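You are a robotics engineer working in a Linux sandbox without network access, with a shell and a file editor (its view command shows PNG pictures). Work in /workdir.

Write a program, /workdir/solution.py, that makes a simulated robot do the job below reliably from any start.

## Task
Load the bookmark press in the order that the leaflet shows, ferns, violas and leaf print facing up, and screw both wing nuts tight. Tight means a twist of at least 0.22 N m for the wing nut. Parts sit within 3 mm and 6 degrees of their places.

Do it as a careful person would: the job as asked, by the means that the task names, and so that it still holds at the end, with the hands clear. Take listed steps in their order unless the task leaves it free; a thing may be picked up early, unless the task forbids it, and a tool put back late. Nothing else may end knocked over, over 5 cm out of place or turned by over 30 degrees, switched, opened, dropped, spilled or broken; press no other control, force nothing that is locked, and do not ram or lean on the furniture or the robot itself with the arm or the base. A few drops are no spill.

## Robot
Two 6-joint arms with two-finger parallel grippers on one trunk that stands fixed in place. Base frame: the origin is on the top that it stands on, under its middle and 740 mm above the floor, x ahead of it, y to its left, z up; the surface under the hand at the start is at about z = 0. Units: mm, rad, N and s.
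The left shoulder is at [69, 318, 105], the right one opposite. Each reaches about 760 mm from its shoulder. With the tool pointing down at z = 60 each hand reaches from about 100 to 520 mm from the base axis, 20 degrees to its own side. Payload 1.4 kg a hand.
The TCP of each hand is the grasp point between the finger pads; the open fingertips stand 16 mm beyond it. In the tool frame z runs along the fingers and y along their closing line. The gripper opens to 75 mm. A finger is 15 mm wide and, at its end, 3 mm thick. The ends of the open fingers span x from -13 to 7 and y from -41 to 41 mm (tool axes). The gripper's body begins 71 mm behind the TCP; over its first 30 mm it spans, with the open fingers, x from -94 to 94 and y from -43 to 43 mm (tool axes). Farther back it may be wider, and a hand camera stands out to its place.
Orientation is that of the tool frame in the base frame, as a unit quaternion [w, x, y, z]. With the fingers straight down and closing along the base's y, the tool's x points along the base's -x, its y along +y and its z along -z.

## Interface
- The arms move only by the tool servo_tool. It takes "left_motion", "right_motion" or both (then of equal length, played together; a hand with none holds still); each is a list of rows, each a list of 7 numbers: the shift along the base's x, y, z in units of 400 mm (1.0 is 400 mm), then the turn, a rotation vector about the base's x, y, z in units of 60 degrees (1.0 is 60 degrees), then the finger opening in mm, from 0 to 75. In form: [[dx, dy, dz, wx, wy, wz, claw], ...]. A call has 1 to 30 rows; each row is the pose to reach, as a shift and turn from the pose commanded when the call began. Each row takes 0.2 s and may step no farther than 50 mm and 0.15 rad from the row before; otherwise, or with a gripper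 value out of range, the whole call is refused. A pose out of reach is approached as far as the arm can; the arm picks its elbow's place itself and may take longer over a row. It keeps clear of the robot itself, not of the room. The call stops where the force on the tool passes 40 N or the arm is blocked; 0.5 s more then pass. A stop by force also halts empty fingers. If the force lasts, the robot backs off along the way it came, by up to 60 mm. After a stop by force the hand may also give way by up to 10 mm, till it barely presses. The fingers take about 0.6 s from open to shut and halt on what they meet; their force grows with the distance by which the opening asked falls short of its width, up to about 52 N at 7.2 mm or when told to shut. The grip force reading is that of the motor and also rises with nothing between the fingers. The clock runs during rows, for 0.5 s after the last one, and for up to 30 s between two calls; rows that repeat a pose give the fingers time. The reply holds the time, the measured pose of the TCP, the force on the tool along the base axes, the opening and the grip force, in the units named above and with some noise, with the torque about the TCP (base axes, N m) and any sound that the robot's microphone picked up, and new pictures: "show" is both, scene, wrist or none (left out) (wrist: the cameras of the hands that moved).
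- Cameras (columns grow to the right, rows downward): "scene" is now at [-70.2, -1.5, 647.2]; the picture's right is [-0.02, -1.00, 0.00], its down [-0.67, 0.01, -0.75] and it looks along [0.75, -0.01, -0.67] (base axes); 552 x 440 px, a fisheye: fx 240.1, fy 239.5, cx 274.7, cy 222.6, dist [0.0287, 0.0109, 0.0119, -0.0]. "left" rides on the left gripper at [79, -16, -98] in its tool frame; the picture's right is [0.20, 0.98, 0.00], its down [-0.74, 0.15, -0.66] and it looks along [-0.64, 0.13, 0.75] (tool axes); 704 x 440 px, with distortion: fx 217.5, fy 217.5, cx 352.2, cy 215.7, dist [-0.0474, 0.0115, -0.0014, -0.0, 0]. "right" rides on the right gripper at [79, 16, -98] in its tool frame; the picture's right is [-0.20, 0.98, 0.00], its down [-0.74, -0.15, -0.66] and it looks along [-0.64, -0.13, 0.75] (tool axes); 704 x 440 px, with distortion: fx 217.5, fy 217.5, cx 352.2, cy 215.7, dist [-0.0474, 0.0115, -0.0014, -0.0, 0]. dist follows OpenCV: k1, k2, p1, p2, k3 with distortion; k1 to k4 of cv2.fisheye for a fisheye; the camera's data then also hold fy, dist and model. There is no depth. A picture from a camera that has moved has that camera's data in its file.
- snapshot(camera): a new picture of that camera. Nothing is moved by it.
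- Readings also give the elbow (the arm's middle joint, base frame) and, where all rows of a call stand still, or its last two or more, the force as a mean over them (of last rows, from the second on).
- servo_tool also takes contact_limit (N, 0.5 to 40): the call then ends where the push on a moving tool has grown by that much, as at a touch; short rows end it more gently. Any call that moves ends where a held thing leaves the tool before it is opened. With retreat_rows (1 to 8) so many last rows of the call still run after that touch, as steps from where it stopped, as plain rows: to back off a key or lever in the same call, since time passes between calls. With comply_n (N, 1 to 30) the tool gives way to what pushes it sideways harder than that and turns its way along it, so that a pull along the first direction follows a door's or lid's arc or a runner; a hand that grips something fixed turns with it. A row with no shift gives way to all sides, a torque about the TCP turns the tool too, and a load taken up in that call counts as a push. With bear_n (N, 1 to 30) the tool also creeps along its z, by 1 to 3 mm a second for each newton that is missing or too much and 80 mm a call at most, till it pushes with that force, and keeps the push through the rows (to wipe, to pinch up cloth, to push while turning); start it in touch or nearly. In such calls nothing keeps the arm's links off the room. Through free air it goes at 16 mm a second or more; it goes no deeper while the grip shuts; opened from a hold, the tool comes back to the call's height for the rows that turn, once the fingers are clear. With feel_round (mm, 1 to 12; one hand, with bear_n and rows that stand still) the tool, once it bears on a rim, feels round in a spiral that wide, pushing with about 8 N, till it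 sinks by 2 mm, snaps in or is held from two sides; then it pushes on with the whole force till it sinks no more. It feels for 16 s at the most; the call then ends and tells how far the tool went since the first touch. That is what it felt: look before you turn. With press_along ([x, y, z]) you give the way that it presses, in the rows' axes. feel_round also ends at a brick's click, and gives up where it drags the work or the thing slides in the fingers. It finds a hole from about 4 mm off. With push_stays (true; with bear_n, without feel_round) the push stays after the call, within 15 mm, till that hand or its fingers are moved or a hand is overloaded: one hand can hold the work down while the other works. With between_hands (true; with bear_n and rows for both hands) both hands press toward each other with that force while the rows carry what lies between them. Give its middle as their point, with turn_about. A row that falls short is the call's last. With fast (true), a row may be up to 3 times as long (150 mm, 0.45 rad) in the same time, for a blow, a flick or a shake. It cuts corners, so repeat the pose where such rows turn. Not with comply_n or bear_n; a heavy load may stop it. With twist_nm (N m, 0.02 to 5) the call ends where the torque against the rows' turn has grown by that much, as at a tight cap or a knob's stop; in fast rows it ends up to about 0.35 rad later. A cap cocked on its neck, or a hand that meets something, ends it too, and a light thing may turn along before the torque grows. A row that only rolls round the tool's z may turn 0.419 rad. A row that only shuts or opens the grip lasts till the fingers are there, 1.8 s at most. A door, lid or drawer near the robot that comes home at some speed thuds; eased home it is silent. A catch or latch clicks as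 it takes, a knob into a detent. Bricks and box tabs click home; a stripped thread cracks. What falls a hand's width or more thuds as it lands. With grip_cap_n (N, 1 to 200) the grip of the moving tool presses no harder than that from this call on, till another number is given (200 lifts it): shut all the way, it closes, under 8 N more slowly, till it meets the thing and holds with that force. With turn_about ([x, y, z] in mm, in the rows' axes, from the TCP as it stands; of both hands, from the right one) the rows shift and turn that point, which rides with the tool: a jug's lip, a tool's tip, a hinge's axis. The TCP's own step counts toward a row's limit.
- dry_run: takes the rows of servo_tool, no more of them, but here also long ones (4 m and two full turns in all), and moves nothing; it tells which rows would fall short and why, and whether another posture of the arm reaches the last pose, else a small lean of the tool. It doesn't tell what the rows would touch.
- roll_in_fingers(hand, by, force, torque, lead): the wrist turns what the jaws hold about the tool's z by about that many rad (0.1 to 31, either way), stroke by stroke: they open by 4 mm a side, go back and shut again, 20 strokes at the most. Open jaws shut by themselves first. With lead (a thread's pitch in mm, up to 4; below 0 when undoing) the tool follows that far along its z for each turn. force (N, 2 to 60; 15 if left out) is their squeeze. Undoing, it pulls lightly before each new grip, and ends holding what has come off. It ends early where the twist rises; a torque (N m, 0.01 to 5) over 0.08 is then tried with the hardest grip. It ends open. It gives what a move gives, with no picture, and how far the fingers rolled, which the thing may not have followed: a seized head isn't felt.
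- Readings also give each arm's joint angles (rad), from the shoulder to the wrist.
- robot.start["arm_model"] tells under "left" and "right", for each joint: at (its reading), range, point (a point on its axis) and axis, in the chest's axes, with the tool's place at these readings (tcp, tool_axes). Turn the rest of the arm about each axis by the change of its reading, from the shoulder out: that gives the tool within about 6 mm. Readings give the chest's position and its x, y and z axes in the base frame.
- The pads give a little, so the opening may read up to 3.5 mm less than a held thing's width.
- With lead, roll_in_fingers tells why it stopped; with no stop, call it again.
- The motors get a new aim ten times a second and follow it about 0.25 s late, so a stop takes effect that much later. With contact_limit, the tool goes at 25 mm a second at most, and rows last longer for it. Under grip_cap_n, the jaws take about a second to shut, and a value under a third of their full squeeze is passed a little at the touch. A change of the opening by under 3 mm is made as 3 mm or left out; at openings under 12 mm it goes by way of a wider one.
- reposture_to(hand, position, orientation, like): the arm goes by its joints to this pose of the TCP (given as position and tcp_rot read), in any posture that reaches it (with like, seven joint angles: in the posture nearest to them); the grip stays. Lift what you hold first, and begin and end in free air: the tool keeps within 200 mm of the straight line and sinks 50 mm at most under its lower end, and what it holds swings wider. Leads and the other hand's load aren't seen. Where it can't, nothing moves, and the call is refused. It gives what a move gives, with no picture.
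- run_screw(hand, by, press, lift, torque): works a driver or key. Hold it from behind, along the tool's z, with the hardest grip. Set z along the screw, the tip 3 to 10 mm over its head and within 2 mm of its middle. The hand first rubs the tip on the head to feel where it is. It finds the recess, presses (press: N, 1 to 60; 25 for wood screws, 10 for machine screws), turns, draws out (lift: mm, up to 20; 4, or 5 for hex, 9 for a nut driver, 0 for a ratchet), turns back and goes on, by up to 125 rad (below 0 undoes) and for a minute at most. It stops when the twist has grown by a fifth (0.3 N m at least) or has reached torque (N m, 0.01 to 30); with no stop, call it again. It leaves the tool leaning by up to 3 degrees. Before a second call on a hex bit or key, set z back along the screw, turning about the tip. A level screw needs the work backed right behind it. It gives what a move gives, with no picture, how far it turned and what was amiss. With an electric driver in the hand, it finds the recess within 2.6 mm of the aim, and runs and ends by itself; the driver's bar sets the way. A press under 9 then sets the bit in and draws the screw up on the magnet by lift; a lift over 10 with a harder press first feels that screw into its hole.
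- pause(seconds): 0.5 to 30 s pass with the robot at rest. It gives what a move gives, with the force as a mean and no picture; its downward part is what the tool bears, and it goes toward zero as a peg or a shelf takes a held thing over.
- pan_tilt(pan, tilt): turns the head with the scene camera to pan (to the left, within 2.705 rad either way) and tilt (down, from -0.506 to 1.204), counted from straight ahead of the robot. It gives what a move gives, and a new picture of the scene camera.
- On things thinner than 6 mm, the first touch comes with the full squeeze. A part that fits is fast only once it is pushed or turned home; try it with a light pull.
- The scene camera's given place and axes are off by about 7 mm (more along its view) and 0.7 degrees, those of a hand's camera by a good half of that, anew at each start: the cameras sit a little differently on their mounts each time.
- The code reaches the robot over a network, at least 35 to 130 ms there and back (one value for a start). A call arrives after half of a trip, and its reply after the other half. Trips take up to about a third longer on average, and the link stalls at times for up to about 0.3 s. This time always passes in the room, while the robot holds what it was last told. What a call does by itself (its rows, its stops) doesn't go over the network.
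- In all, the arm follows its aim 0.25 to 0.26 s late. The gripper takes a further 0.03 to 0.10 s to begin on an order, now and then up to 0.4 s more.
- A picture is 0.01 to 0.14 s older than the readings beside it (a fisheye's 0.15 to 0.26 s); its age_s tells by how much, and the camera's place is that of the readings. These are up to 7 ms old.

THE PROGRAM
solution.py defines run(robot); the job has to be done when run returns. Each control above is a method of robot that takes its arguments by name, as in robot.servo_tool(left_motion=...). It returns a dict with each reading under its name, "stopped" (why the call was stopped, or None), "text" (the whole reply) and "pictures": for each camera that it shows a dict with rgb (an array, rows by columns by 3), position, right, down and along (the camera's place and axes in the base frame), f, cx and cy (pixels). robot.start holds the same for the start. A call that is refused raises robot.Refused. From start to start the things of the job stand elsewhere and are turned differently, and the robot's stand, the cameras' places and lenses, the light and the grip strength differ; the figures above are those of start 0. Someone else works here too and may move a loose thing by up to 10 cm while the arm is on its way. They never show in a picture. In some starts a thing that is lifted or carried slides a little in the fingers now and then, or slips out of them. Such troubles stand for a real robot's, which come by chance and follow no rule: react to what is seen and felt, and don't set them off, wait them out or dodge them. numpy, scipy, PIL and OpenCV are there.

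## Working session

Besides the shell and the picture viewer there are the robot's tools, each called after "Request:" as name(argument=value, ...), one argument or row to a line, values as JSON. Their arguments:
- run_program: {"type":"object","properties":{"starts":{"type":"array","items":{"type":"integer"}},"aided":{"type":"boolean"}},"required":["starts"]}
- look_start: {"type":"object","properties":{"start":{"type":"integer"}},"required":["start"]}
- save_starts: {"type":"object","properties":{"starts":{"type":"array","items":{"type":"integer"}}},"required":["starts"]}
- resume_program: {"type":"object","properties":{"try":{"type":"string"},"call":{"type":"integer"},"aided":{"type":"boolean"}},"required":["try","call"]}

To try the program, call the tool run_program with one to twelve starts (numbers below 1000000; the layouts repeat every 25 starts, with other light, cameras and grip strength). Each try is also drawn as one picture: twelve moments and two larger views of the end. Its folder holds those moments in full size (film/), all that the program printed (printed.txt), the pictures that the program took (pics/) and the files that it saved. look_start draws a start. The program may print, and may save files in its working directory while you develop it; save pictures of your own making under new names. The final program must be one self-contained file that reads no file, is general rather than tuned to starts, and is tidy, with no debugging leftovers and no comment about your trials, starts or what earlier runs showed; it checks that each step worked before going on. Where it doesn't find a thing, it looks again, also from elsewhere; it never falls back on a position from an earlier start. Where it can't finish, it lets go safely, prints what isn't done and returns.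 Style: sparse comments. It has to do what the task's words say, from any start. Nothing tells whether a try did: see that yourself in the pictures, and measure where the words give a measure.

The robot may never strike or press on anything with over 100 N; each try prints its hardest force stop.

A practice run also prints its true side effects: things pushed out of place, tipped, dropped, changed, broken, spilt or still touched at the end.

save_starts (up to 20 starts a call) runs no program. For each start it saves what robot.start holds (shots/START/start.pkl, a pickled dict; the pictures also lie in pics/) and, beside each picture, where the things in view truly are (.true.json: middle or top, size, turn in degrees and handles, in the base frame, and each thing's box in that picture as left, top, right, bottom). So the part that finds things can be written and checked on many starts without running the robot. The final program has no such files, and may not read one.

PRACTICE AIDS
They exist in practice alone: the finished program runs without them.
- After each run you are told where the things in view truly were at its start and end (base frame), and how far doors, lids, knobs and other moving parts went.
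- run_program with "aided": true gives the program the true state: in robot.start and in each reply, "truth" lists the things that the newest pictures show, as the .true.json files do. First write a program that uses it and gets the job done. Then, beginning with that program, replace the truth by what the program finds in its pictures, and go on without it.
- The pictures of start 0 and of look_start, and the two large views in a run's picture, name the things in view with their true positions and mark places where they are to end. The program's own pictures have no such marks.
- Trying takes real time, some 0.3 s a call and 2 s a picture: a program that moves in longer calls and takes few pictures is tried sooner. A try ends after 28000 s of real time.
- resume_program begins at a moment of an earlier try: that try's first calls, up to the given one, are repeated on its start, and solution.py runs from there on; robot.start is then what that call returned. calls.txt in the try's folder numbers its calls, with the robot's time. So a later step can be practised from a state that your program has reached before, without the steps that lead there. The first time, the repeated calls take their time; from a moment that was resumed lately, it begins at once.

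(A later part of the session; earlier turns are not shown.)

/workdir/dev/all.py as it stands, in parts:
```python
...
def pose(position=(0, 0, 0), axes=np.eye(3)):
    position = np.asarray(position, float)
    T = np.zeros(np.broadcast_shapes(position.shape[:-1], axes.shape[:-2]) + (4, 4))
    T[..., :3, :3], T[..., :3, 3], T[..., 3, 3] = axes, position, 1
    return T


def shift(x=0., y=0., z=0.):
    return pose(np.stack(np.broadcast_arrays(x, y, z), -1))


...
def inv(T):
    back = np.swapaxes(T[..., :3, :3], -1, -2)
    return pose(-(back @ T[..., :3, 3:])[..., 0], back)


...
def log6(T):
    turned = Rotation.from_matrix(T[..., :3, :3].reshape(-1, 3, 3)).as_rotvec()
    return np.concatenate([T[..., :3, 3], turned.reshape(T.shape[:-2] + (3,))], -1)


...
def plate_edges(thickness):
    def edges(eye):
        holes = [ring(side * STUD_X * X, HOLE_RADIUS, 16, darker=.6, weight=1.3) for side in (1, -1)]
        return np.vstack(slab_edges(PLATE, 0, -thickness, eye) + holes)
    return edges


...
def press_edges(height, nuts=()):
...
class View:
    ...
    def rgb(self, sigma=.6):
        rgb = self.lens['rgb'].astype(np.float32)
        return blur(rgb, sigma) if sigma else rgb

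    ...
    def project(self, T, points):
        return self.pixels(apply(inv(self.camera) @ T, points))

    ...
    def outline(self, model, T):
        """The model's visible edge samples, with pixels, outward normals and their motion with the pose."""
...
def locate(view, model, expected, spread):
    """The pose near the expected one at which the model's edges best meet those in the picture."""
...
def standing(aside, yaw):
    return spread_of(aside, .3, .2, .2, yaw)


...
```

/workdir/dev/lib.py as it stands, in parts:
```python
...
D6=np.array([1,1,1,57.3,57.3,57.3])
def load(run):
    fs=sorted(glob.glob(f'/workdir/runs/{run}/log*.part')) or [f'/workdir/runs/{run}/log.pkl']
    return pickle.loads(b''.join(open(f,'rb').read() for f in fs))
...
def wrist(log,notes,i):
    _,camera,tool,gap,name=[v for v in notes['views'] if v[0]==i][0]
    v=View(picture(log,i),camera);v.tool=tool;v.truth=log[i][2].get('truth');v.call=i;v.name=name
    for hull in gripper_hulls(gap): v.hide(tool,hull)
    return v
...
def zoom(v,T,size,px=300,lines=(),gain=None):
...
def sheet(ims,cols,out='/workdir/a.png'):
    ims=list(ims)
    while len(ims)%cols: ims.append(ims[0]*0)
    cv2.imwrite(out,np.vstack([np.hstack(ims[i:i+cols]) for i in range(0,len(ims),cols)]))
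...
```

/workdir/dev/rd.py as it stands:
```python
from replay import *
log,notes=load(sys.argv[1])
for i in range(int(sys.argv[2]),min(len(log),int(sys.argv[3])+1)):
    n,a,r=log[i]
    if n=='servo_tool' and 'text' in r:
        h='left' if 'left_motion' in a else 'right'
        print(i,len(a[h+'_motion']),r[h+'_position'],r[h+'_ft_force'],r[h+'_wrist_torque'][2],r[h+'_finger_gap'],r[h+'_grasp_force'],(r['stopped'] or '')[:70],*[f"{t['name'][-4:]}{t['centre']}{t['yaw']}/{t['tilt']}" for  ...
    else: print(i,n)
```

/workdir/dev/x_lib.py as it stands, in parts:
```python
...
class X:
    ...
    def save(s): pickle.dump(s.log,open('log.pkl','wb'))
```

Request:
run_program(
  starts=[117,119,120,123,104,107,121,122,124,114],
  aided=true,
)

```text
start 117: the program ran to its end; ended at 1521 s after 930 calls; force stops 0; side effects: none; picture: runs/044_start117/film.png
truly, at the start (base frame, mm): bookmark press base middle [261.0, 287.0, 29.0], turned 121.0 degrees; fern blotter middle [563.0, 450.0, 18.0], turned -18.0 degrees; corrugated spacer middle [232.0, 130.0, 18.0], turned -20.0 degrees; viola blotter middle [539.0, 374.0, 18.0], turned -18.0 degrees; corrugated spacer middle [587.0, 526.0, 18.0], turned -18.0 degrees; press top board middle [224.0, 29.0, 22.0], turned 165.0 degrees; wide washer middle [460.0, 205.0, 19.0], turned -135.0 degrees; wide washer middle [429.0, 174.0, 19.0], turned -135.0 degrees; wing nut middle [465.0, 295.0, 9.0], turned -137.0 degrees; wing nut middle [524.0, 239.0, 17.0], turned 46.0 degrees; yard pilea middle [235.0, -440.0, 98.0], turned 153.0 degrees; leaflet middle [584.0, 84.0, 133.0], turned -134.0 degrees; press board rest middle [219.0, 93.0, 8.0], turned -110.0 degrees; blotter rest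 middle [563.0, 450.0, 8.0], turned -108.0 degrees; wing nut board middle [445.0, 190.0, 10.0], turned -135.0 degrees
truly, at the end (base frame, mm): bookmark press base middle [270.0, 301.0, 29.0], turned 123.0 degrees; fern blotter middle [270.0, 301.0, 20.0], turned -57.0 degrees; corrugated spacer middle [269.0, 300.0, 24.0], turned -57.0 degrees; viola blotter middle [269.0, 300.0, 28.0], turned -57.0 degrees; corrugated spacer middle [270.0, 301.0, 32.0], turned -57.0 degrees; press top board middle [269.0, 300.0, 40.0], turned 123.0 degrees; wide washer middle [314.0, 232.0, 47.0], turned -112.0 degrees; wide washer middle [224.0, 369.0, 47.0], turned -111.0 degrees; wing nut middle [225.0, 369.0, 58.0], turned 175.0 degrees; wing nut middle [240.0, 195.0, 8.0], turned -118.0 degrees; press board rest middle [219.0, 93.0, 8.0], turned -110.0 degrees; wing nut board middle [445.0, 190.0, 10.0], turned -135.0 degrees; yard pilea middle [235.0, -440.0, 98.0], turned 153.0 degrees; blotter rest middle [563.0, 450.0, 8.0], turned -108.0 degrees; leaflet middle [584.0, 84.0, 133.0], turned -134.0 degrees
#45 search spacer
#83 moved press [-8.4 -14.3 0.1 0.1 0.2 0.3]
#92 TROUBLE the left arm was stopped: stopped in row 6 (left hand): the held thing left the tool; the commanded pose is now the measured one run/_logged_run/glide/pick_up/fetch
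#93 search fern
#295 search nut
#652 stroke True 18 gap 2.70 F 29.30 17 19 21 24 24 30 27 30 40 30 42 49
#677 search nut
#714 TROUBLE the nut does not go onto the studs thread_on/start_nut/screw/attempt/run
#725 search nut
#755 TROUBLE the left arm was stopped: stopped in row 10 (left hand): the held thing left the tool; the commanded pose is now the measured one run/_logged_run/drive/travel/view_press
#756 search nut
#788 search nut
#825 TROUBLE the nut does not go onto the studs thread_on/start_nut/screw/attempt/run
#836 search nut
#874 TROUBLE the nut does not go onto the studs thread_on/start_nut/screw/attempt/run
#885 search nut
#926 TROUBLE the fingers missed the wings stroke/run_down/screw/attempt/run
Stopped because the fingers missed the wings. Not done: screw a wing nut tight, put the press back.
cpu 182 MB 728

start 119: the program ran to its end; ended at 1555 s after 962 calls; force stops 0; side effects: none; picture: runs/044_start119/film.png
truly, at the start (base frame, mm): bookmark press base middle [235.0, 320.0, 29.0], turned -153.0 degrees; fern blotter middle [478.0, 463.0, 18.0], turned -23.0 degrees; corrugated spacer middle [210.0, 95.0, 18.0], turned -55.0 degrees; viola blotter middle [446.0, 389.0, 18.0], turned -23.0 degrees; corrugated spacer middle [510.0, 536.0, 18.0], turned -23.0 degrees; press top board middle [134.0, 22.0, 22.0], turned 122.0 degrees; wide washer middle [419.0, 177.0, 19.0], turned -137.0 degrees; wide washer middle [386.0, 147.0, 19.0], turned -137.0 degrees; wing nut middle [417.0, 87.0, 9.0], turned -42.0 degrees; wing nut middle [400.0, 255.0, 9.0], turned -158.0 degrees; wing nut board middle [403.0, 162.0, 10.0], turned -137.0 degrees; blotter rest middle [478.0, 463.0, 8.0], turned -113.0 degrees; yard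 pilea middle [199.0, -475.0, 98.0], turned 153.0 degrees; press board rest middle [178.0, 72.0, 8.0], turned -145.0 degrees; leaflet middle [571.0, -10.0, 133.0], turned -123.0 degrees
truly, at the end (base frame, mm): bookmark press base middle [235.0, 319.0, 29.0], turned -161.0 degrees; fern blotter middle [235.0, 318.0, 20.0], turned 19.0 degrees; corrugated spacer middle [236.0, 319.0, 24.0], turned 19.0 degrees; viola blotter middle [235.0, 319.0, 28.0], turned 19.0 degrees; corrugated spacer middle [235.0, 319.0, 32.0], turned 19.0 degrees; press top board middle [235.0, 320.0, 40.0], turned -161.0 degrees; wide washer middle [157.0, 292.0, 47.0], turned -77.0 degrees; wide washer middle [313.0, 346.0, 47.0], turned -139.0 degrees; wing nut middle [157.0, 292.0, 58.0], turned 112.0 degrees; wing nut middle [312.0, 345.0, 58.0], turned 145.0 degrees; yard pilea middle [199.0, -475.0, 98.0], turned 153.0 degrees; wing nut board middle [403.0, 162.0, 10.0], turned -137.0 degrees; blotter rest middle [478.0, 463.0, 8.0], turned -113.0 degrees; press board rest middle [178.0, 72.0, 8.0], turned -145.0 degrees; leaflet middle [571.0, -10.0, 133.0], turned -123.0 degrees
#68 moved press [26.1 -70.5 0.2 0.1 -0.0 10.7]
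#263 search nut
#569 stroke True 18 gap 2.30 F 31.00 11 18 25 31 26 27 37 34 33 37 46
#593 search nut
#937 stroke True 18 gap 2.70 F 29.40 23 20 18 23 28 25 26 28 34 39 39
#960 moved press [0.6 -0.5 0.2 -0.0 -0.2 -8.0]
The press is loaded and both wing nuts are tight.
cpu 144 MB 577

start 120: the simulator could not run this start; take another

start 123: the program ran to its end; ended at 1401 s after 836 calls; force stops 0; side effects: none; picture: runs/044_start123/film.png
truly, at the start (base frame, mm): bookmark press base middle [297.0, 297.0, 29.0], turned 142.0 degrees; fern blotter middle [548.0, 479.0, 18.0], turned -50.0 degrees; corrugated spacer middle [197.0, 183.0, 18.0], turned -31.0 degrees; viola blotter middle [487.0, 427.0, 18.0], turned -50.0 degrees; corrugated spacer middle [610.0, 530.0, 18.0], turned -50.0 degrees; press top board middle [156.0, 115.0, 22.0], turned -31.0 degrees; wide washer middle [457.0, 240.0, 19.0], turned -136.0 degrees; wide washer middle [425.0, 210.0, 19.0], turned -136.0 degrees; wing nut middle [373.0, 387.0, 9.0], turned -101.0 degrees; wing nut middle [491.0, 186.0, 9.0], turned 62.0 degrees; yard pilea middle [235.0, -440.0, 98.0], turned 153.0 degrees; leaflet middle [581.0, -10.0, 133.0], turned -124.0 degrees; press board rest middle [177.0, 149.0, 8.0], turned -121.0 degrees; blotter rest middle [548.0, 479.0, 8.0], turned -140.0 degrees; wing nut board middle [441.0, 225.0, 10.0], turned -136.0 degrees
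truly, at the end (base frame, mm): bookmark press base middle [252.0, 292.0, 29.0], turned 137.0 degrees; fern blotter middle [251.0, 292.0, 20.0], turned 137.0 degrees; corrugated spacer middle [252.0, 292.0, 24.0], turned -43.0 degrees; viola blotter middle [250.0, 291.0, 28.0], turned -43.0 degrees; corrugated spacer middle [251.0, 291.0, 32.0], turned 137.0 degrees; press top board middle [251.0, 291.0, 40.0], turned -43.0 degrees; wide washer middle [311.0, 236.0, 47.0], turned -137.0 degrees; wide washer middle [191.0, 348.0, 47.0], turned -96.0 degrees; wing nut middle [192.0, 348.0, 58.0], turned -18.0 degrees; wing nut middle [311.0, 236.0, 58.0], turned 143.0 degrees; press board rest middle [177.0, 149.0, 8.0], turned -121.0 degrees; wing nut board middle [441.0, 225.0, 10.0], turned -136.0 degrees; yard pilea middle [235.0, -440.0, 98.0], turned 153.0 degrees; leaflet middle [581.0, -10.0, 133.0], turned -124.0 degrees; blotter rest middle [548.0, 479.0, 8.0], turned -140.0 degrees
#35 search spacer
#158 drag spacer True
#273 search nut
#542 stroke True 18 gap 2.40 F 31.20 18 25 19 23 20 30 33 36 40
#567 search nut
#833 stroke True 18 gap 2.40 F 30.20 5 9 16 18 18 28 28 23 31 33 36 41
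The press is loaded and both wing nuts are tight.
cpu 145 MB 585

start 104: the program did not end by itself; ended at 240 s after 133 calls; force stops 0; side effects: none; picture: runs/044_start104/film.png
truly, at the start (base frame, mm): bookmark press base middle [285.0, -94.0, 29.0], turned -93.0 degrees; fern blotter middle [232.0, 179.0, 18.0], turned -14.0 degrees; corrugated spacer middle [298.0, -289.0, 18.0], turned 9.0 degrees; viola blotter middle [212.0, 102.0, 18.0], turned -14.0 degrees; corrugated spacer middle [251.0, 257.0, 18.0], turned -14.0 degrees; press top board middle [238.0, -367.0, 20.0], turned -12.0 degrees; wide washer middle [388.0, -35.0, 19.0], turned -86.0 degrees; wide washer middle [391.0, -79.0, 19.0], turned -86.0 degrees; wing nut middle [190.0, -140.0, 9.0], turned 164.0 degrees; wing nut middle [433.0, -44.0, 9.0], turned 36.0 degrees; press board rest middle [304.0, -329.0, 8.0], turned -81.0 degrees; blotter rest middle [232.0, 179.0, 8.0], turned -104.0 degrees; wing nut board middle [389.0, -57.0, 10.0], turned -86.0 degrees; leaflet middle [615.0, -107.0, 133.0], turned -81.0 degrees; yard pothos middle [687.0, 505.0, 87.0], turned -95.0 degrees
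truly, at the end (base frame, mm): bookmark press base middle [285.0, -94.0, 29.0], turned -92.0 degrees; fern blotter middle [285.0, -94.0, 20.0], turned -92.0 degrees; corrugated spacer middle [286.0, -93.0, 24.0], turned 88.0 degrees; viola blotter middle [212.0, 102.0, 18.0], turned -14.0 degrees; corrugated spacer middle [251.0, 257.0, 18.0], turned -14.0 degrees; press top board middle [238.0, -367.0, 20.0], turned -12.0 degrees; wide washer middle [388.0, -35.0, 19.0], turned -86.0 degrees; wide washer middle [391.0, -79.0, 19.0], turned -86.0 degrees; wing nut middle [190.0, -140.0, 9.0], turned 164.0 degrees; wing nut middle [433.0, -44.0, 9.0], turned 36.0 degrees; wing nut board middle [389.0, -57.0, 10.0], turned -86.0 degrees; press board rest middle [304.0, -329.0, 8.0], turned -81.0 degrees; blotter rest middle [232.0, 179.0, 8.0], turned -104.0 degrees; leaflet middle [615.0, -107.0, 133.0], turned -81.0 degrees; yard pothos middle [687.0, 505.0, 87.0], turned -95.0 degrees

start 107: the program ran to its end; ended at 1535 s after 891 calls; force stops 0; side effects: none; picture: runs/044_start107/film.png
truly, at the start (base frame, mm): bookmark press base middle [281.0, 272.0, 29.0], turned -44.0 degrees; fern blotter middle [530.0, 446.0, 18.0], turned -25.0 degrees; corrugated spacer middle [255.0, 103.0, 18.0], turned -46.0 degrees; viola blotter middle [496.0, 374.0, 18.0], turned -25.0 degrees; corrugated spacer middle [564.0, 519.0, 18.0], turned -25.0 degrees; press top board middle [178.0, -59.0, 6.0], turned 139.0 degrees; wide washer middle [415.0, 182.0, 19.0], turned -143.0 degrees; wide washer middle [380.0, 155.0, 19.0], turned -143.0 degrees; wing nut middle [478.0, 168.0, 9.0], turned -85.0 degrees; wing nut middle [231.0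, 228.0, 9.0], turned 85.0 degrees; wing nut board middle [398.0, 168.0, 10.0], turned -143.0 degrees; blotter rest middle [530.0, 446.0, 8.0], turned -115.0 degrees; press board rest middle [226.0, 75.0, 8.0], turned -136.0 degrees; leaflet middle [587.0, 45.0, 133.0], turned -131.0 degrees; yard pilea middle [199.0, -475.0, 98.0], turned 153.0 degrees
truly, at the end (base frame, mm): bookmark press base middle [290.0, 272.0, 29.0], turned -57.0 degrees; fern blotter middle [290.0, 271.0, 20.0], turned -57.0 degrees; corrugated spacer middle [290.0, 271.0, 24.0], turned -57.0 degrees; viola blotter middle [289.0, 272.0, 28.0], turned -57.0 degrees; corrugated spacer middle [289.0, 272.0, 32.0], turned -57.0 degrees; press top board middle [290.0, 271.0, 40.0], turned 123.0 degrees; wide washer middle [334.0, 203.0, 47.0], turned -107.0 degrees; wide washer middle [245.0, 340.0, 47.0], turned -107.0 degrees; wing nut middle [245.0, 340.0, 58.0], turned 150.0 degrees; wing nut middle [335.0, 203.0, 58.0], turned 139.0 degrees; wing nut board middle [398.0, 168.0, 10.0], turned -143.0 degrees; press board rest middle [226.0, 75.0, 8.0], turned -136.0 degrees; leaflet middle [587.0, 45.0, 133.0], turned -131.0 degrees; yard pilea middle [199.0, -475.0, 98.0], turned 153.0 degrees; blotter rest middle [531.0, 447.0, 8.0], turned -115.0 degrees
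#43 search spacer
#113 moved press [-4.8 -3.7 0.1 -0.1 0.0 -9.1]
#305 search nut
#591 stroke False 18 gap 2.50 F 29.60 10 13 17 19 15 25 19 19 23 20 26 30 29 30 31 35 37
#601 stroke True 18 gap 2.50 F 28.50 11 26 37 43
#627 search nut
#888 stroke True 18 gap 2.50 F 29.60 22 28 25 30 34 32 41 40
The press is loaded and both wing nuts are tight.
cpu 152 MB 596

start 121: the program ran to its end; ended at 820 s after 389 calls; force stops 0; side effects: none; picture: runs/044_start121/film.png
truly, at the start (base frame, mm): bookmark press base middle [146.0, 73.0, 29.0], turned 1.0 degrees; fern blotter middle [280.0, 270.0, 18.0], turned -21.0 degrees; corrugated spacer middle [368.0, -173.0, 18.0], turned 15.0 degrees; viola blotter middle [251.0, 195.0, 18.0], turned -21.0 degrees; corrugated spacer middle [309.0, 345.0, 18.0], turned -21.0 degrees; press top board middle [462.0, -308.0, 17.0], turned -80.0 degrees; wide washer middle [355.0, -22.0, 19.0], turned -73.0 degrees; wing nut middle [305.0, -8.0, 9.0], turned -90.0 degrees; wing nut middle [457.0, 83.0, 9.0], turned -67.0 degrees; press board rest middle [378.0, -212.0, 8.0], turned -75.0 degrees; blotter rest middle [280.0, 270.0, 8.0], turned -111.0 degrees; wing nut board middle [348.0, -1.0, 10.0], turned -73.0 degrees; leaflet middle [635.0, -9.0, 133.0], turned -90.0 degrees; yard pothos middle [687.0, 605.0, 87.0], turned -95.0 degrees; yard pilea middle [677.0, -595.0, 98.0], turned -162.0 degrees
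truly, at the end (base frame, mm): bookmark press base middle [192.0, 69.0, 29.0], turned -47.0 degrees; fern blotter middle [192.0, 70.0, 20.0], turned -47.0 degrees; corrugated spacer middle [136.0, 19.0, 8.0], turned 133.0 degrees; viola blotter middle [159.0, 38.0, 13.0], turned -47.0 degrees; corrugated spacer middle [134.0, 14.0, 11.0], turned -48.0 degrees; press top board middle [462.0, -308.0, 17.0], turned -80.0 degrees; wide washer middle [355.0, -22.0, 19.0], turned -73.0 degrees; wing nut middle [305.0, -8.0, 9.0], turned -90.0 degrees; wing nut middle [457.0, 83.0, 9.0], turned -67.0 degrees; press board rest middle [378.0, -212.0, 8.0], turned -75.0 degrees; leaflet middle [635.0, -9.0, 133.0], turned -90.0 degrees; wing nut board middle [348.0, -1.0, 10.0], turned -73.0 degrees; blotter rest middle [280.0, 270.0, 8.0], turned -111.0 degrees
#43 search top
#112 moved press [41.3 -7.6 0.2 0.2 -0.1 -45.8]
#244 TROUBLE the spacer does not lie in its place drop_on/lay/attempt/run/run
#278 TROUBLE the left arm was stopped: stopped in row 9 (left hand): the held thing left the tool; the commanded pose is now the measured one run/_logged_run/glide/nudge/thread_on
#281 search spacer
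#355 TROUBLE the fingers missed the spacer pick_up/fetch/thread_on/lay/attempt
#365 TROUBLE the fingers missed the spacer pick_up/fetch/thread_on/lay/attempt
#370 drag spacer True
#385 TROUBLE the fingers missed the spacer pick_up/fetch/thread_on/lay/attempt
Stopped because the fingers missed the spacer. Not done: lay on the spacer, lay on the top, put on a washer, put on a washer, screw a wing nut tight, screw a wing nut tight, put the press back.
cpu 159 MB 670

start 122: the program ran to its end; ended at 1886 s after 1082 calls; force stops 0; side effects: none; picture: runs/044_start122/film.png
truly, at the start (base frame, mm): bookmark press base middle [170.0, -30.0, 29.0], turned 176.0 degrees; fern blotter middle [304.0, 294.0, 18.0], turned -20.0 degrees; corrugated spacer middle [304.0, -173.0, 18.0], turned 6.0 degrees; viola blotter middle [277.0, 218.0, 18.0], turned -20.0 degrees; corrugated spacer middle [332.0, 369.0, 18.0], turned -20.0 degrees; press top board middle [375.0, -294.0, 20.0], turned -58.0 degrees; wing nut middle [399.0, 88.0, 8.0], turned -1.0 degrees; wing nut middle [445.0, 7.0, 9.0], turned 131.0 degrees; blotter rest middle [304.0, 294.0, 8.0], turned -110.0 degrees; press board rest middle [309.0, -212.0, 8.0], turned -84.0 degrees; wing nut board middle [346.0, -7.0, 10.0], turned -95.0 degrees; leaflet middle [598.0, -34.0, 133.0], turned -91.0 degrees; yard pothos middle [687.0, 605.0, 87.0], turned -95.0 degrees; yard pilea middle [677.0, -595.0, 98.0], turned -162.0 degrees
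truly, at the end (base frame, mm): bookmark press base middle [185.0, -31.0, 29.0], turned -176.0 degrees; fern blotter middle [185.0, -32.0, 20.0], turned -176.0 degrees; corrugated spacer middle [185.0, -31.0, 24.0], turned 4.0 degrees; viola blotter middle [185.0, -31.0, 28.0], turned -177.0 degrees; corrugated spacer middle [185.0, -32.0, 32.0], turned -177.0 degrees; press top board middle [186.0, -32.0, 40.0], turned 3.0 degrees; wide washer middle [267.0, -26.0, 47.0], turned -21.0 degrees; wide washer middle [103.0, -36.0, 47.0], turned -140.0 degrees; wing nut middle [103.0, -36.0, 58.0], turned 174.0 degrees; wing nut middle [267.0, -26.0, 58.0], turned 71.0 degrees; blotter rest middle [304.0, 294.0, 8.0], turned -110.0 degrees; wing nut board middle [345.0, -7.0, 10.0], turned -94.0 degrees; press board rest middle [309.0, -212.0, 8.0], turned -84.0 degrees; leaflet middle [598.0, -34.0, 133.0], turned -91.0 degrees
#80 moved press [-22.5 42.7 0.0 -0.0 -0.0 47.8]
#190 TROUBLE the right arm was stopped: stopped in row 6 (right hand): the held thing left the tool; the commanded pose is now the measured one run/_logged_run/glide/pick_up/fetch
#191 search top
#302 search nut
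#345 TROUBLE the nut does not go onto the studs thread_on/start_nut/screw/attempt/run
#356 search nut
#405 TROUBLE the nut does not go onto the studs thread_on/start_nut/screw/attempt/run
#417 search nut
#465 TROUBLE the nut is not on its stud watch_nut/run_down/screw/attempt/run
#697 TROUBLE the nut is not on its stud watch_nut/run_down/screw/attempt/run
#733 stroke False 18 gap 2.30 F 30.20 16 20 20 28 28 27 27 33 31 28 28 32 34 32 33 30 27
#743 stroke True 18 gap 2.60 F 31.00 17 32 43 49
#770 search nut
#1056 stroke True 18 gap 2.50 F 31.20 19 26 32 33 38 37
#1080 moved press [-16.4 0.9 0.4 -0.0 0.0 8.0]
The press is loaded and both wing nuts are tight.
cpu 171 MB 694

start 124: the program ran to its end; ended at 1276 s after 873 calls; force stops 0; side effects: none; picture: runs/044_start124/film.png
truly, at the start (base frame, mm): bookmark press base middle [342.0, 211.0, 29.0], turned -131.0 degrees; fern blotter middle [588.0, 350.0, 18.0], turned -69.0 degrees; corrugated spacer middle [279.0, 50.0, 18.0], turned -52.0 degrees; viola blotter middle [513.0, 322.0, 18.0], turned -69.0 degrees; corrugated spacer middle [663.0, 379.0, 18.0], turned -69.0 degrees; press top board middle [278.0, 285.0, 6.0], turned -138.0 degrees; wide washer middle [415.0, 182.0, 19.0], turned -135.0 degrees; wide washer middle [384.0, 151.0, 19.0], turned -135.0 degrees; wing nut middle [459.0, 138.0, 9.0], turned 78.0 degrees; wing nut middle [425.0, 63.0, 9.0], turned -162.0 degrees; wing nut board middle [400.0, 166.0, 10.0], turned -135.0 degrees; yard pilea middle [199.0, -475.0, 98.0], turned 153.0 degrees; blotter rest middle [588.0, 350.0, 8.0], turned -159.0 degrees; press board rest middle [248.0, 25.0, 8.0], turned -142.0 degrees; leaflet middle [563.0, -29.0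, 133.0], turned -142.0 degrees
truly, at the end (base frame, mm): bookmark press base middle [330.0, 219.0, 29.0], turned -132.0 degrees; fern blotter middle [330.0, 218.0, 20.0], turned -132.0 degrees; press top board middle [330.0, 218.0, 40.0], turned -132.0 degrees; wide washer middle [275.0, 158.0, 47.0], turned 163.0 degrees; wing nut middle [276.0, 157.0, 58.0], turned -53.0 degrees; press board rest middle [248.0, 25.0, 8.0], turned -142.0 degrees; wing nut board middle [399.0, 166.0, 10.0], turned -135.0 degrees; yard pilea middle [199.0, -475.0, 98.0], turned 153.0 degrees; leaflet middle [563.0, -29.0, 133.0], turned -142.0 degrees; blotter rest middle [588.0, 350.0, 8.0], turned -159.0 degrees
#135 drag spacer True
#256 search nut
#538 stroke True 18 gap 2.50 F 30.30 21 21 21 17 15 23 29 28 35 35 43
#564 search nut
#870 stroke True 18 gap 2.50 F 30.50 13 11 20 13 24 25 22 27 28 34 33 35 41
The press is loaded and both wing nuts are tight.
cpu 128 MB 557

start 114: the program ran to its end; ended at 1224 s after 801 calls; force stops 0; side effects: none; picture: runs/044_start114/film.png
truly, at the start (base frame, mm): bookmark press base middle [247.0, -283.0, 29.0], turned -60.0 degrees; fern blotter middle [241.0, -18.0, 18.0], turned 40.0 degrees; corrugated spacer middle [251.0, -550.0, 18.0], turned 23.0 degrees; viola blotter middle [292.0, -79.0, 18.0], turned 40.0 degrees; corrugated spacer middle [190.0, 44.0, 18.0], turned 40.0 degrees; press top board middle [366.0, -618.0, 19.0], turned 40.0 degrees; wide washer middle [365.0, -278.0, 19.0], turned -90.0 degrees; wide washer middle [365.0, -322.0, 19.0], turned -90.0 degrees; wing nut middle [423.0, -322.0, 9.0], turned 130.0 degrees; wing nut middle [438.0, -244.0, 9.0], turned 59.0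 degrees; wing nut board middle [365.0, -300.0, 10.0], turned -90.0 degrees; leaflet middle [614.0, -175.0, 133.0], turned -77.0 degrees; yard pothos middle [687.0, 305.0, 87.0], turned -95.0 degrees; press board rest middle [267.0, -587.0, 8.0], turned -67.0 degrees; blotter rest middle [241.0, -18.0, 8.0], turned -50.0 degrees
truly, at the end (base frame, mm): bookmark press base middle [245.0, -286.0, 29.0], turned -61.0 degrees; fern blotter middle [245.0, -286.0, 20.0], turned -61.0 degrees; corrugated spacer middle [246.0, -286.0, 24.0], turned -60.0 degrees; viola blotter middle [245.0, -286.0, 28.0], turned -61.0 degrees; corrugated spacer middle [245.0, -286.0, 32.0], turned -61.0 degrees; press top board middle [245.0, -286.0, 40.0], turned -61.0 degrees; wide washer middle [285.0, -357.0, 47.0], turned -143.0 degrees; wide washer middle [206.0, -214.0, 47.0], turned -84.0 degrees; wing nut middle [205.0, -214.0, 58.0], turned -178.0 degrees; wing nut middle [285.0, -357.0, 58.0], turned 127.0 degrees; wing nut board middle [365.0, -300.0, 10.0], turned -90.0 degrees; press board rest middle [267.0, -587.0, 8.0], turned -67.0 degrees; blotter rest middle [241.0, -18.0, 8.0], turned -50.0 degrees; yard pothos middle [687.0, 305.0, 87.0], turned -95.0 degrees; leaflet middle [614.0, -175.0, 133.0], turned -77.0 degrees
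#171 search top
#271 search nut
#529 stroke True 18 gap 2.30 F 30.00 9 28 15 18 20 19 27 24 35 29 32 37 39
#554 search nut
#798 stroke True 18 gap 2.30 F 30.50 12 14 19 17 24 29 28 30 32 34 35 35 39
The press is loaded and both wing nuts are tight.
cpu 140 MB 585
```

```bash
cd /workdir; ls -la runs/044_start104 | cut -c24-; tail -3 runs/044_start104/trace.txt | cut -c1-200; tail -2 runs/044_start104/calls.txt; cat runs/044_start104/printed.txt | tail -5; echo; awk -F'[# ]' '$2>=684 && $2<=716' runs/044_start117/trace.txt | cut -c1-150; echo; awk -F'[# ]' '$2>=895' runs/044_start117/trace.txt | cut -c1-150 | tail -14
```

```text
nt    4096 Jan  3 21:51 .
nt    4096 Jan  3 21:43 ..
nt    2812 Jan  1  1970 calls.txt
nt    4096 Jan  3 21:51 film
nt 1350820 Jan  1  1970 film.png
nt    4096 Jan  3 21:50 pics
nt       0 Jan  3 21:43 printed.txt
nt  122612 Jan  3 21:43 solution.py
nt    1973 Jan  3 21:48 trace.txt
#128 threaded [0.6 -0.3 57.5 -0.3 -0.3 -0.0]
#133   see spacer True 0.63/0.99/0.9  
#133 dropped [0.3 1.7 27.8 -0.1 0.1 0.2]
132 240.2 s servo_tool
133 240.2 s snapshot

#684 found nut [308.0 431.3 9.0]
#684 set down nut [0.1 0.2 57.3] [-1.7 1.8 -4.2]
#684 pick nut 38.60 left 2.73 [308.0 431.3 9.0] 0.26 -> [316.1 235.1 58.4] 0.27
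#686   see nut True 0.65/1.00/1.1  0.63
#691   creep 0.45 0.62
#694   held 0.56 [-0.8 -0.9 -0.6 -0.0 1.6 -1.1] 38.80 [-0.2 -1.4 -0.7]
#694 picked True 38.80
#696   held 0.64 [0.2 -0.8 -1.1 -0.8 -0.6 0.7] 38.80 [-0.6 -0.3 1.0]
#696   see base False 0.30/1.00/-1.0  
#698   see base True 0.59/1.00/3.0  
#700   held 0.65 [0.4 -0.6 -0.8 -0.6 -0.3 0.3] 38.80 [-0.1 0.8 -0.9]
#700   see base False 0.30/1.00/-1.0  
#702   see base True 0.58/1.00/3.7  
#704   held 0.65 [0.1 -0.6 -0.8 -0.4 -0.2 0.2] 38.80 [-2.5 -0.2 -2.0]
#704   see base False 0.31/1.00/-1.0  
#706   see base True 0.55/1.00/3.0  
#708   held 0.67 [0.3 -0.4 -0.5 -0.1 -0.5 0.1] 38.80 [-0.3 -0.1 0.9]
#708   see base False 0.28/1.00/-1.0  
#710   see base True 0.46/0.69/1.4  
#712   held 0.62 [0.1 -0.6 -0.8 -1.1 -0.2 0.6] 38.80 [0.8 0.6 -0.1]
#712   see base False 0.30/1.00/-1.0  
#714   see base True 0.53/1.00/4.3  
#714 TROUBLE the nut does not go onto the studs thread_on/start_nut/screw/attempt/run

#904   held 0.62 [0.3 -0.8 -1.1 -0.4 -0.6 0.5] 38.80 [-1.0 0.7 -0.1]
#904   see base False 0.34/0.99/-1.0  
#906   see base True 0.56/1.00/2.3  
#908   held 0.63 [0.1 -0.4 -0.7 -0.3 -0.1 0.2] 38.80 [0.6 -0.2 0.8]
#908   see base False 0.38/0.99/-1.0  
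#910   see base True 0.54/1.00/1.8  
#912   held 0.61 [-0.0 -0.4 -0.5 -0.2 0.5 0.1] 38.80 [-0.3 -1.5 -1.5]
#912   see base True 0.43/1.00/2.0  
#916   creep 0.58 3.49
#918   held 0.61 [0.1 0.3 0.2 1.0 0.2 -0.9] 38.80 [-0.1 0.8 0.5]
#918 threaded [-82.6 -0.5 54.0 0.9 0.6 31.3]
#924   see base True 0.62/0.75/2.0  
#924   nut True 53.59 -4.23 0.62/0.75/2.0 [-0.1 -0.1 -0.1] T0/0/122 T48/0/174 T54/9/-26
#926 TROUBLE the fingers missed the wings stroke/run_down/screw/attempt/run
```

```bash
cd /workdir; awk -F'[# ]' '$2>=200 && $2<=246' runs/044_start121/trace.txt | cut -c1-150; echo; awk -F'[# ]' '$2>=318 && $2<=345' runs/044_start122/trace.txt | cut -c1-150
```

```text
#200   creep 0.78 0.19
#203   held 0.69 [-0.2 -0.5 -0.5 -0.1 0.3 -0.4] 49.50 [0.1 0.1 -1.7]
#203 picked True 49.50
#205   held 0.75 [-0.0 0.0 0.0 -0.3 -0.1 0.0] 49.50 [0.1 0.7 -1.0]
#205   see base True 0.62/0.63/2.5  
#212   creep 0.57 1.80
#214   held 0.81 [-0.0 -0.1 0.1 0.8 -0.0 0.0] 49.50 [-1.3 0.8 0.0]
#214 threaded [0.7 -0.4 56.0 0.6 -1.3 -179.9]
#219   see viola True 0.80/1.00/1.3  
#219 dropped [-0.2 -0.5 28.8 -0.3 -0.2 180.0]
#219 pick spacer 49.60 right 3.66 [365.8 -176.6 18.6] 0.71 -> [187.0 63.9 63.1] 0.14
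#221   see spacer True 0.70/1.00/0.8  
#226   creep 0.57 0.59
#229   held 0.61 [-0.1 -0.0 -0.8 0.0 -0.1 0.1] 49.70 [0.3 0.2 -0.6]
#229 picked True 49.70
#232   held 0.79 [0.3 0.4 0.7 0.1 0.3 0.0] 49.70 [1.3 1.1 0.3]
#232   see base True 0.59/0.62/0.8  
#237   creep 0.50 2.84
#239   held 0.76 [-0.0 -0.1 -0.1 0.2 -0.2 0.0] 49.70 [0.4 1.0 0.5]
#239 threaded [-0.5 -0.0 56.4 -0.2 -0.3 -179.9]
#244   see spacer True 0.52/1.00/1.5  
#244 TROUBLE the spacer does not lie in its place drop_on/lay/attempt/run/run
#244 pick spacer 49.60 left 2.69 [187.4 64.3 30.7] 0.80 -> [187.6 64.8 63.3] 0.13

#318   creep 1.32 -0.47
#321   held 0.57 [0.3 0.9 -1.5 -0.4 -0.6 0.9] 38.70 [-1.1 0.3 0.0]
#321 picked True 38.70
#324   held 0.64 [0.1 0.9 -1.2 0.5 0.4 -0.1] 38.70 [0.4 1.6 -0.3]
#324   see base False 0.37/1.00/-1.0  
#327   see base True 0.58/0.70/1.9  
#330   held 0.65 [0.0 0.5 -0.5 0.1 0.1 -0.3] 38.70 [0.7 1.3 -0.4]
#330   see base False 0.37/1.00/-1.0  
#332   see base True 0.54/0.87/1.5  
#334   held 0.66 [0.0 -0.3 -1.3 0.3 -0.9 -0.0] 38.70 [-1.4 0.3 0.3]
#334   see base False 0.35/1.00/-1.0  
#337   see base True 0.52/0.98/0.7  
#339   held 0.67 [-0.2 -0.6 -1.0 -0.5 -0.1 -0.6] 38.70 [0.9 0.2 -0.3]
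#339   see base False 0.35/1.00/-1.0  
#341   see base True 0.54/1.00/1.2  
#343   held 0.65 [0.0 0.5 -0.4 0.8 -0.5 -0.0] 38.70 [0.5 0.6 0.7]
#343   see base False 0.34/1.00/-1.0  
#345   see base True 0.44/1.00/1.4  
#345 TROUBLE the nut does not go onto the studs thread_on/start_nut/screw/attempt/run
```

```bash
cd /workdir/dev; free -m | head -2; dmesg 2>/dev/null | grep -i -E "oom|killed" | tail -3; cat > q1.py <<'E'
from lib import *
ims=[]
for run,calls in (('044_start117',(696,904)),('044_start122',(324,465,697))):
    log,notes=load(run)
    for c in calls:
        v=wrist(log,notes,c);t=[t for t in v.truth if 'base' in t['name'] or 'top' in t['name']][0]
        B=[t[1] for t in notes['things'] if t[0]=='base' and t[3]==46];B=B[-1] if '117' in run else B[3]
        m=press_edges(46.,(1,) if c>400 else ())
        f=locate(v,m,B,standing(3,2));rows,*_=v.outline(m,f.pose);print(c,f.score,f.share,log6(inv(B)@f.pose)*D6)
        ims+=[zoom(v,f.pose@shift(z=30),260,480,[rows[:,:3]-30*Z])]
log,notes=load('044_start121');v=wrist(log,notes,244);S=[t[1] for t in notes['things'] if t[0]=='spacer' and abs(t[1][0,3]-187)<6 and t[1][2,3]>29]
print([(t['name'],t['centre'],t['tilt']) for t in v.truth if abs(t['centre'][0]-190)<20],[s[:3,3] for s in S],[(t[1][:3,3],t[3]) for t in notes['things'] if t[0]=='base'])
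ims.append(zoom(v,S[0],260,480,[v.outline(plate_edges(4),S[0])[0][:,:3]]))
sheet(ims,3)
E
python3 q1.py; cat ../src/d_search.py | sed -n 1,75p
```

```text
               total        used        free      shared  buff/cache   available
Mem:            3984         266        3801          13          82        3718
696 0.2942361260550239 1.0 [-0.28  1.12  0.08  0.02 -0.1   0.26]
904 0.3165437478171084 0.9934512115258677 [-0.97  0.91  0.13 -0.02  0.02  0.12]
324 0.29493721309174564 1.0 [ 0.23  0.38 -0.09 -0.15  0.02 -0.16]
465 0.4397251022524875 0.967804249839021 [ 0.41  0.95 -0.09 -0.14  0.13 -0.94]
697 0.458365442780153 0.9742433998712168 [-1.17  7.1  -0.13 -0.19  0.06 -2.59]
[('bookmark press base', [188.0, 66.0, 29.0], 0), ('fern blotter', [187.0, 66.0, 20.0], 0), ('corrugated spacer', [188.0, 66.0, 32.0], 0), ('viola blotter', [187.0, 66.0, 28.0], 0), ('corrugated spacer', [187.0, 66.0, 24.0], 0)] [array([187.55,  63.94,  33.54]), array([184.44,  60.78,  47.18])] [(array([145.62,  70.87,   0.29]), 18.0), (array([186.91,  63.16,   0.55]), 18.0), (array([186.19,  63.84,   0.41]), 18.0), (array([186.27,  63.11,   0.59]), 22.0), (array([186.21,  63.43,   0.75]), 22.0), (array([186.27,  63.37,   0.88]), 22.0), (array([186.51,  63.86,   1.17]), 22.0), (array([186.83,  62.85,   0.93]), 26.0), (array([186.61,  63.68,   1.14]), 26.0), (array([187.34,  63.44,   1.24]), 30.0), (array([187.45,  64.92,   1.31]), 30.0), (array([184.37,  61.58,   1.09]), 30.0), (array([188.99,  65.67,  -0.74]), 30.0)]
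# ---------------------------------------------------------------- finding things anywhere in a picture

CELL = 3.
TABLE = np.stack(np.meshgrid(np.arange(-60, 790, CELL), np.arange(-840, 840, CELL), indexing='ij'), -1)

# Mean and spread of what looks() measures on each kind of face.
LOOKS = {
    'fern': ((.4, -.22, .05, -.5, -.2, -.33, -1.7, -.8), (.35, .05, .1, .13, .05, .09, .5, .6)),
    'viola': ((.5, -.08, .36, -.28, .13, .2, -1., -.8), (.35, .06, .09, .1, .04, .06, .55, .6)),
    'spacer': ((0, .1, -.1, 0, 0, -.01, -2.9, -.8), (.35, .05, .06, .08, .02, .03, .5, .5)),
    'top': ((.17, .04, -.08, -.3, .05, -.05, -.3, -.9), (.35, .05, .06, .09, .03, .03, .35, .55)),
    'base': ((-.5, .16, -.03, .13, .02, -.03, -2.7, .4), (.35, .05, .07, .1, .03, .03, .45, .35)),
    'board': ((-.4, .03, -.01, -.03, -.01, .02, -1.1, 0), (.35, .04, .06, .12, .03, .04, .6, .12))}


def on_plane(places, z):
    return np.concatenate([places, np.full(places.shape[:-1] + (1,), z)], -1)


def tones(rgb):
    """Brightness, redness and blueness on a log scale."""
    red, green, blue = np.moveaxis(np.log(rgb + 4), -1, 0)
    return np.stack([(red + green + blue) / 3, red - green, blue - green], -1)


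def patch(view, T, points):
    """The tones at these points of the frame T, NaN where they are hidden."""
    where = view.project(T, points)
    return np.where(view.shows(where)[..., None], tones(sample(view.rgb(), where)), np.nan)


def shown_mean(values):
    values = values.reshape(-1, 3)
    shown = values[np.isfinite(values[:, 0])]
    return shown.mean(0) if len(shown) > .3 * len(values) else np.full(3, np.nan)


@lru_cache(None)
def table_tone(view):
    places = on_plane(TABLE[25:220:4, ::4].reshape(-1, 2), 0)
    values = patch(view, np.eye(4), places[view.covers(places, .8)])
    return np.median(values, 0) if len(values) else np.zeros(3)


def looks(view, face):
    """Colour of a long face, and how its print, its spots and its holes stand out."""
    def tone(xs, ys):
        return patch(view, face, on_plane(grid(xs, ys).T, 0)).reshape(len(xs), len(ys), 3)

    along = np.arange(-56, 57, 4)
    margin, middle = shown_mean(tone(along, (-20, -18.5, 18.5, 20))), tone(along, (-8, -4, 0, 4, 8))
    holes = shown_mean(tone((-83.5, -80.5, 80.5, 83.5), (-1.5, 1.5))) - shown_mean(tone((-82, 82), (-14, -11, 11, 14)))
    spots = shown_mean(abs(middle[4:] - 2 * middle[2:-2] + middle[:-4]))
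    return np.r_[margin - table_tone(view), shown_mean(middle) - margin, np.log(spots[0] + .03), holes[0]]


def oddness(view, face):
    """For each kind, how unlike it the face looks; None where too little of it shows."""
    values = looks(view, face)
    if np.isfinite(values[:6]).all():
        return {kind: np.nanmean(np.log1p(((values - mean) / spread) ** 2)) for kind, (mean, spread) in LOOKS.items()}


def resembles(view, face, kind):
    odd = oddness(view, face)
    return odd is None or odd[kind] < min(odd.values()) + .3


def moved(image, offset):
    return np.roll(image, tuple(-np.round(offset / CELL).astype(int)), (0, 1))


def smear(image, way, reach):
    steps = np.linspace(-reach, reach, int(reach / 4) + 1)
    return sum(moved(image, way * step) for step in steps) / len(steps)
```

View /workdir/a.png

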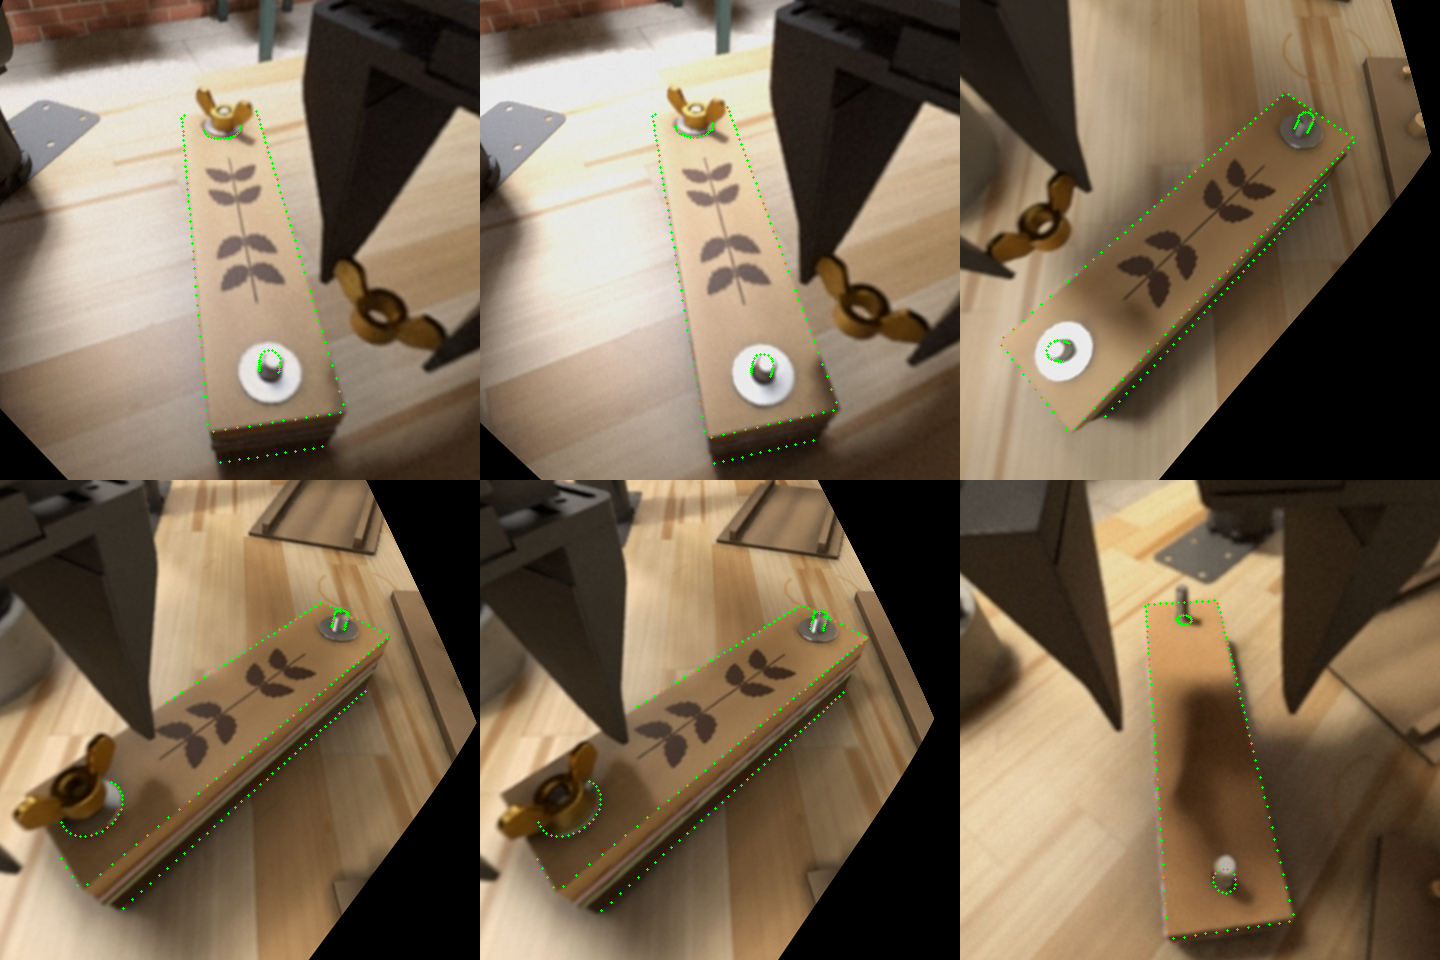

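```bash
cd /workdir/dev; awk -F'[# ]' '($2>=452 && $2<=472) || ($2>=660 && $2<=702)' ../runs/044_start122/trace.txt | cut -c1-170; python3 rd.py 044_start117 913 927 nut; cat > q1.py <<'E'
from lib import *
ims=[];acc=[]
for run in ('044_start117','044_start122','044_start114','044_start124','043_start105','043_start108','043_start115','044_start119'):
    log,notes=load(run);c=[int(l.split()[0][1:]) for l in notes['lines'] if 'dropped' in l][4]
    v=wrist(log,notes,c);T=[t[1] for t in notes['things'] if t[0]=='top'][-1];f=locate(v,plate_edges(12),T,standing(1,.5));print(run,f.score)
    P=np.stack([*np.meshgrid(np.arange(-110,110,.25)+.125,-(np.arange(-30,30,.25)+.125)),np.zeros((240,880))],-1)
    im=cv2.remap(v.rgb(0),v.project(f.pose,P.reshape(-1,3)).reshape(240,880,2).astype(np.float32),None,cv2.INTER_CUBIC)
    im=im*170/np.median(im[...,0]);acc.append(im);ims.append(im.clip(0,255).astype(np.uint8)[...,::-1])
m=np.median(acc+[a[::-1,::-1] for a in acc],0);np.save('/tmp/leaf.npy',m);ims.append(m.clip(0,255).astype(np.uint8)[...,::-1])
sheet(ims,2)
E
python3 q1.py
```

```text
#455   see base True 0.50/0.97/1.9  
#455   nut True 52.89 1.22 0.50/0.97/1.9 [-0.1 0.3 -0.9] T0/0/-137 T55/0/58
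#462 stroke False 28 gap 38.40 F 17.70
#465   see base True 0.50/0.86/1.8  
#465   nut False 52.26 0.00 0.50/0.86/1.8 [0.6 0.2 -0.1] T0/0/-137 T54/0/-123
#465 TROUBLE the nut is not on its stud watch_nut/run_down/screw/attempt/run
#469   see base True 0.45/1.00/4.6  
#469   nut True 52.46 0.50 0.45/1.00/4.6 [0.4 -0.3 -0.1] T0/0/-137 T54/0/-123
#472   see base True 0.51/0.97/1.7  
#472   nut True 52.66 0.11 0.51/0.97/1.7 [-0.3 0.4 -0.0] T0/0/-137 T54/0/-123
#662   see base True 0.45/0.97/1.3  
#662   nut True 47.73 0.18 0.45/0.97/1.3 [-0.4 0.8 0.0] T0/0/-137 T48/0/57
#694 stroke False 28 gap 38.40 F 15.50 8 6 7 9 7 9 6 3 8 7 7 10 7 10 0 7 6 4 4 5 13 7 9 7 13 9 11
#697   see base True 0.50/0.67/0.9  
#697   nut False 47.11 0.00 0.50/0.67/0.9 [-1.5 3.1 -1.2] T0/0/-138 T48/0/-123
#697 TROUBLE the nut is not on its stud watch_nut/run_down/screw/attempt/run
#701   see base True 0.58/0.89/3.4  
#701   nut True 47.31 1.73 0.58/0.89/3.4 [-0.7 4.0 -1.2] T0/0/-138 T48/0/-123
913 7 [309.1, 226.3, 88.5] [1.1, 0.7, 0.4] 0.01 38.8 14.7   nut[309.0, 227.0, 78.0]153.0/1
914 1 [309.9, 226.4, 88.6] [0.7, -0.8, -0.2] -0.01 38.8 14.7   nut[310.0, 227.0, 78.0]153.0/1
915 1 [309.7, 226.4, 87.6] [1.6, -0.1, 1.4] -0.01 38.8 14.8   nut[310.0, 227.0, 77.0]153.0/1
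916 1 [310.5, 226.4, 86.4] [-0.6, 0.3, 0.0] 0.0 38.8 14.8   nut[311.0, 227.0, 76.0]153.0/1
917 7 [310.8, 226.1, 78.8] [-0.1, 0.8, 0.5] 0.01 38.8 15.2   nut[311.0, 227.0, 68.0]153.0/1
918 snapshot
919 25 [314.9, 231.0, 79.0] [2.4, -2.7, 2.8] 0.04 38.8 14.4   nut[314.0, 231.0, 68.0]-18.0/3
920 3 [315.3, 230.4, 78.7] [-0.7, -0.1, 1.5] 0.02 38.8 14.9   nut[314.0, 231.0, 68.0]-26.0/3
921 2 [312.9, 231.3, 76.5] [-0.6, -0.7, 0.3] 0.01 57.8 0.1   nut[316.0, 231.0, 67.0]-26.0/9
922 24 [311.8, 227.6, 74.0] [-0.5, -0.3, 0.3] -0.03 57.8 0.1   nut[316.0, 231.0, 67.0]-26.0/9
923 3 [310.7, 227.5, 73.5] [-1.6, 0.7, -1.5] -0.05 57.8 0.0   nut[316.0, 231.0, 67.0]-26.0/9
924 snapshot
925 3 [310.2, 229.4, 74.3] [-0.6, -1.1, -0.8] 0.02 57.8 0.0   nut[316.0, 231.0, 67.0]-26.0/9
926 2 [313.0, 229.0, 75.9] [0.2, 0.0, 0.2] -0.02 0.0 42.5   nut[240.0, 195.0, 8.0]-118.0/90
927 2 [313.0, 229.0, 75.9] [-0.5, 0.5, 0.6] -0.02 16.0 0.0   nut[240.0, 195.0, 8.0]-118.0/90
044_start117 0.49041269894359396
044_start122 0.6270446481387385
044_start114 0.5741041522328344
044_start124 0.4940972536913473
043_start105 0.5877943135686473
043_start108 0.5194103136142999
043_start115 0.6548475686512009
044_start119 0.5038115590630015
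```

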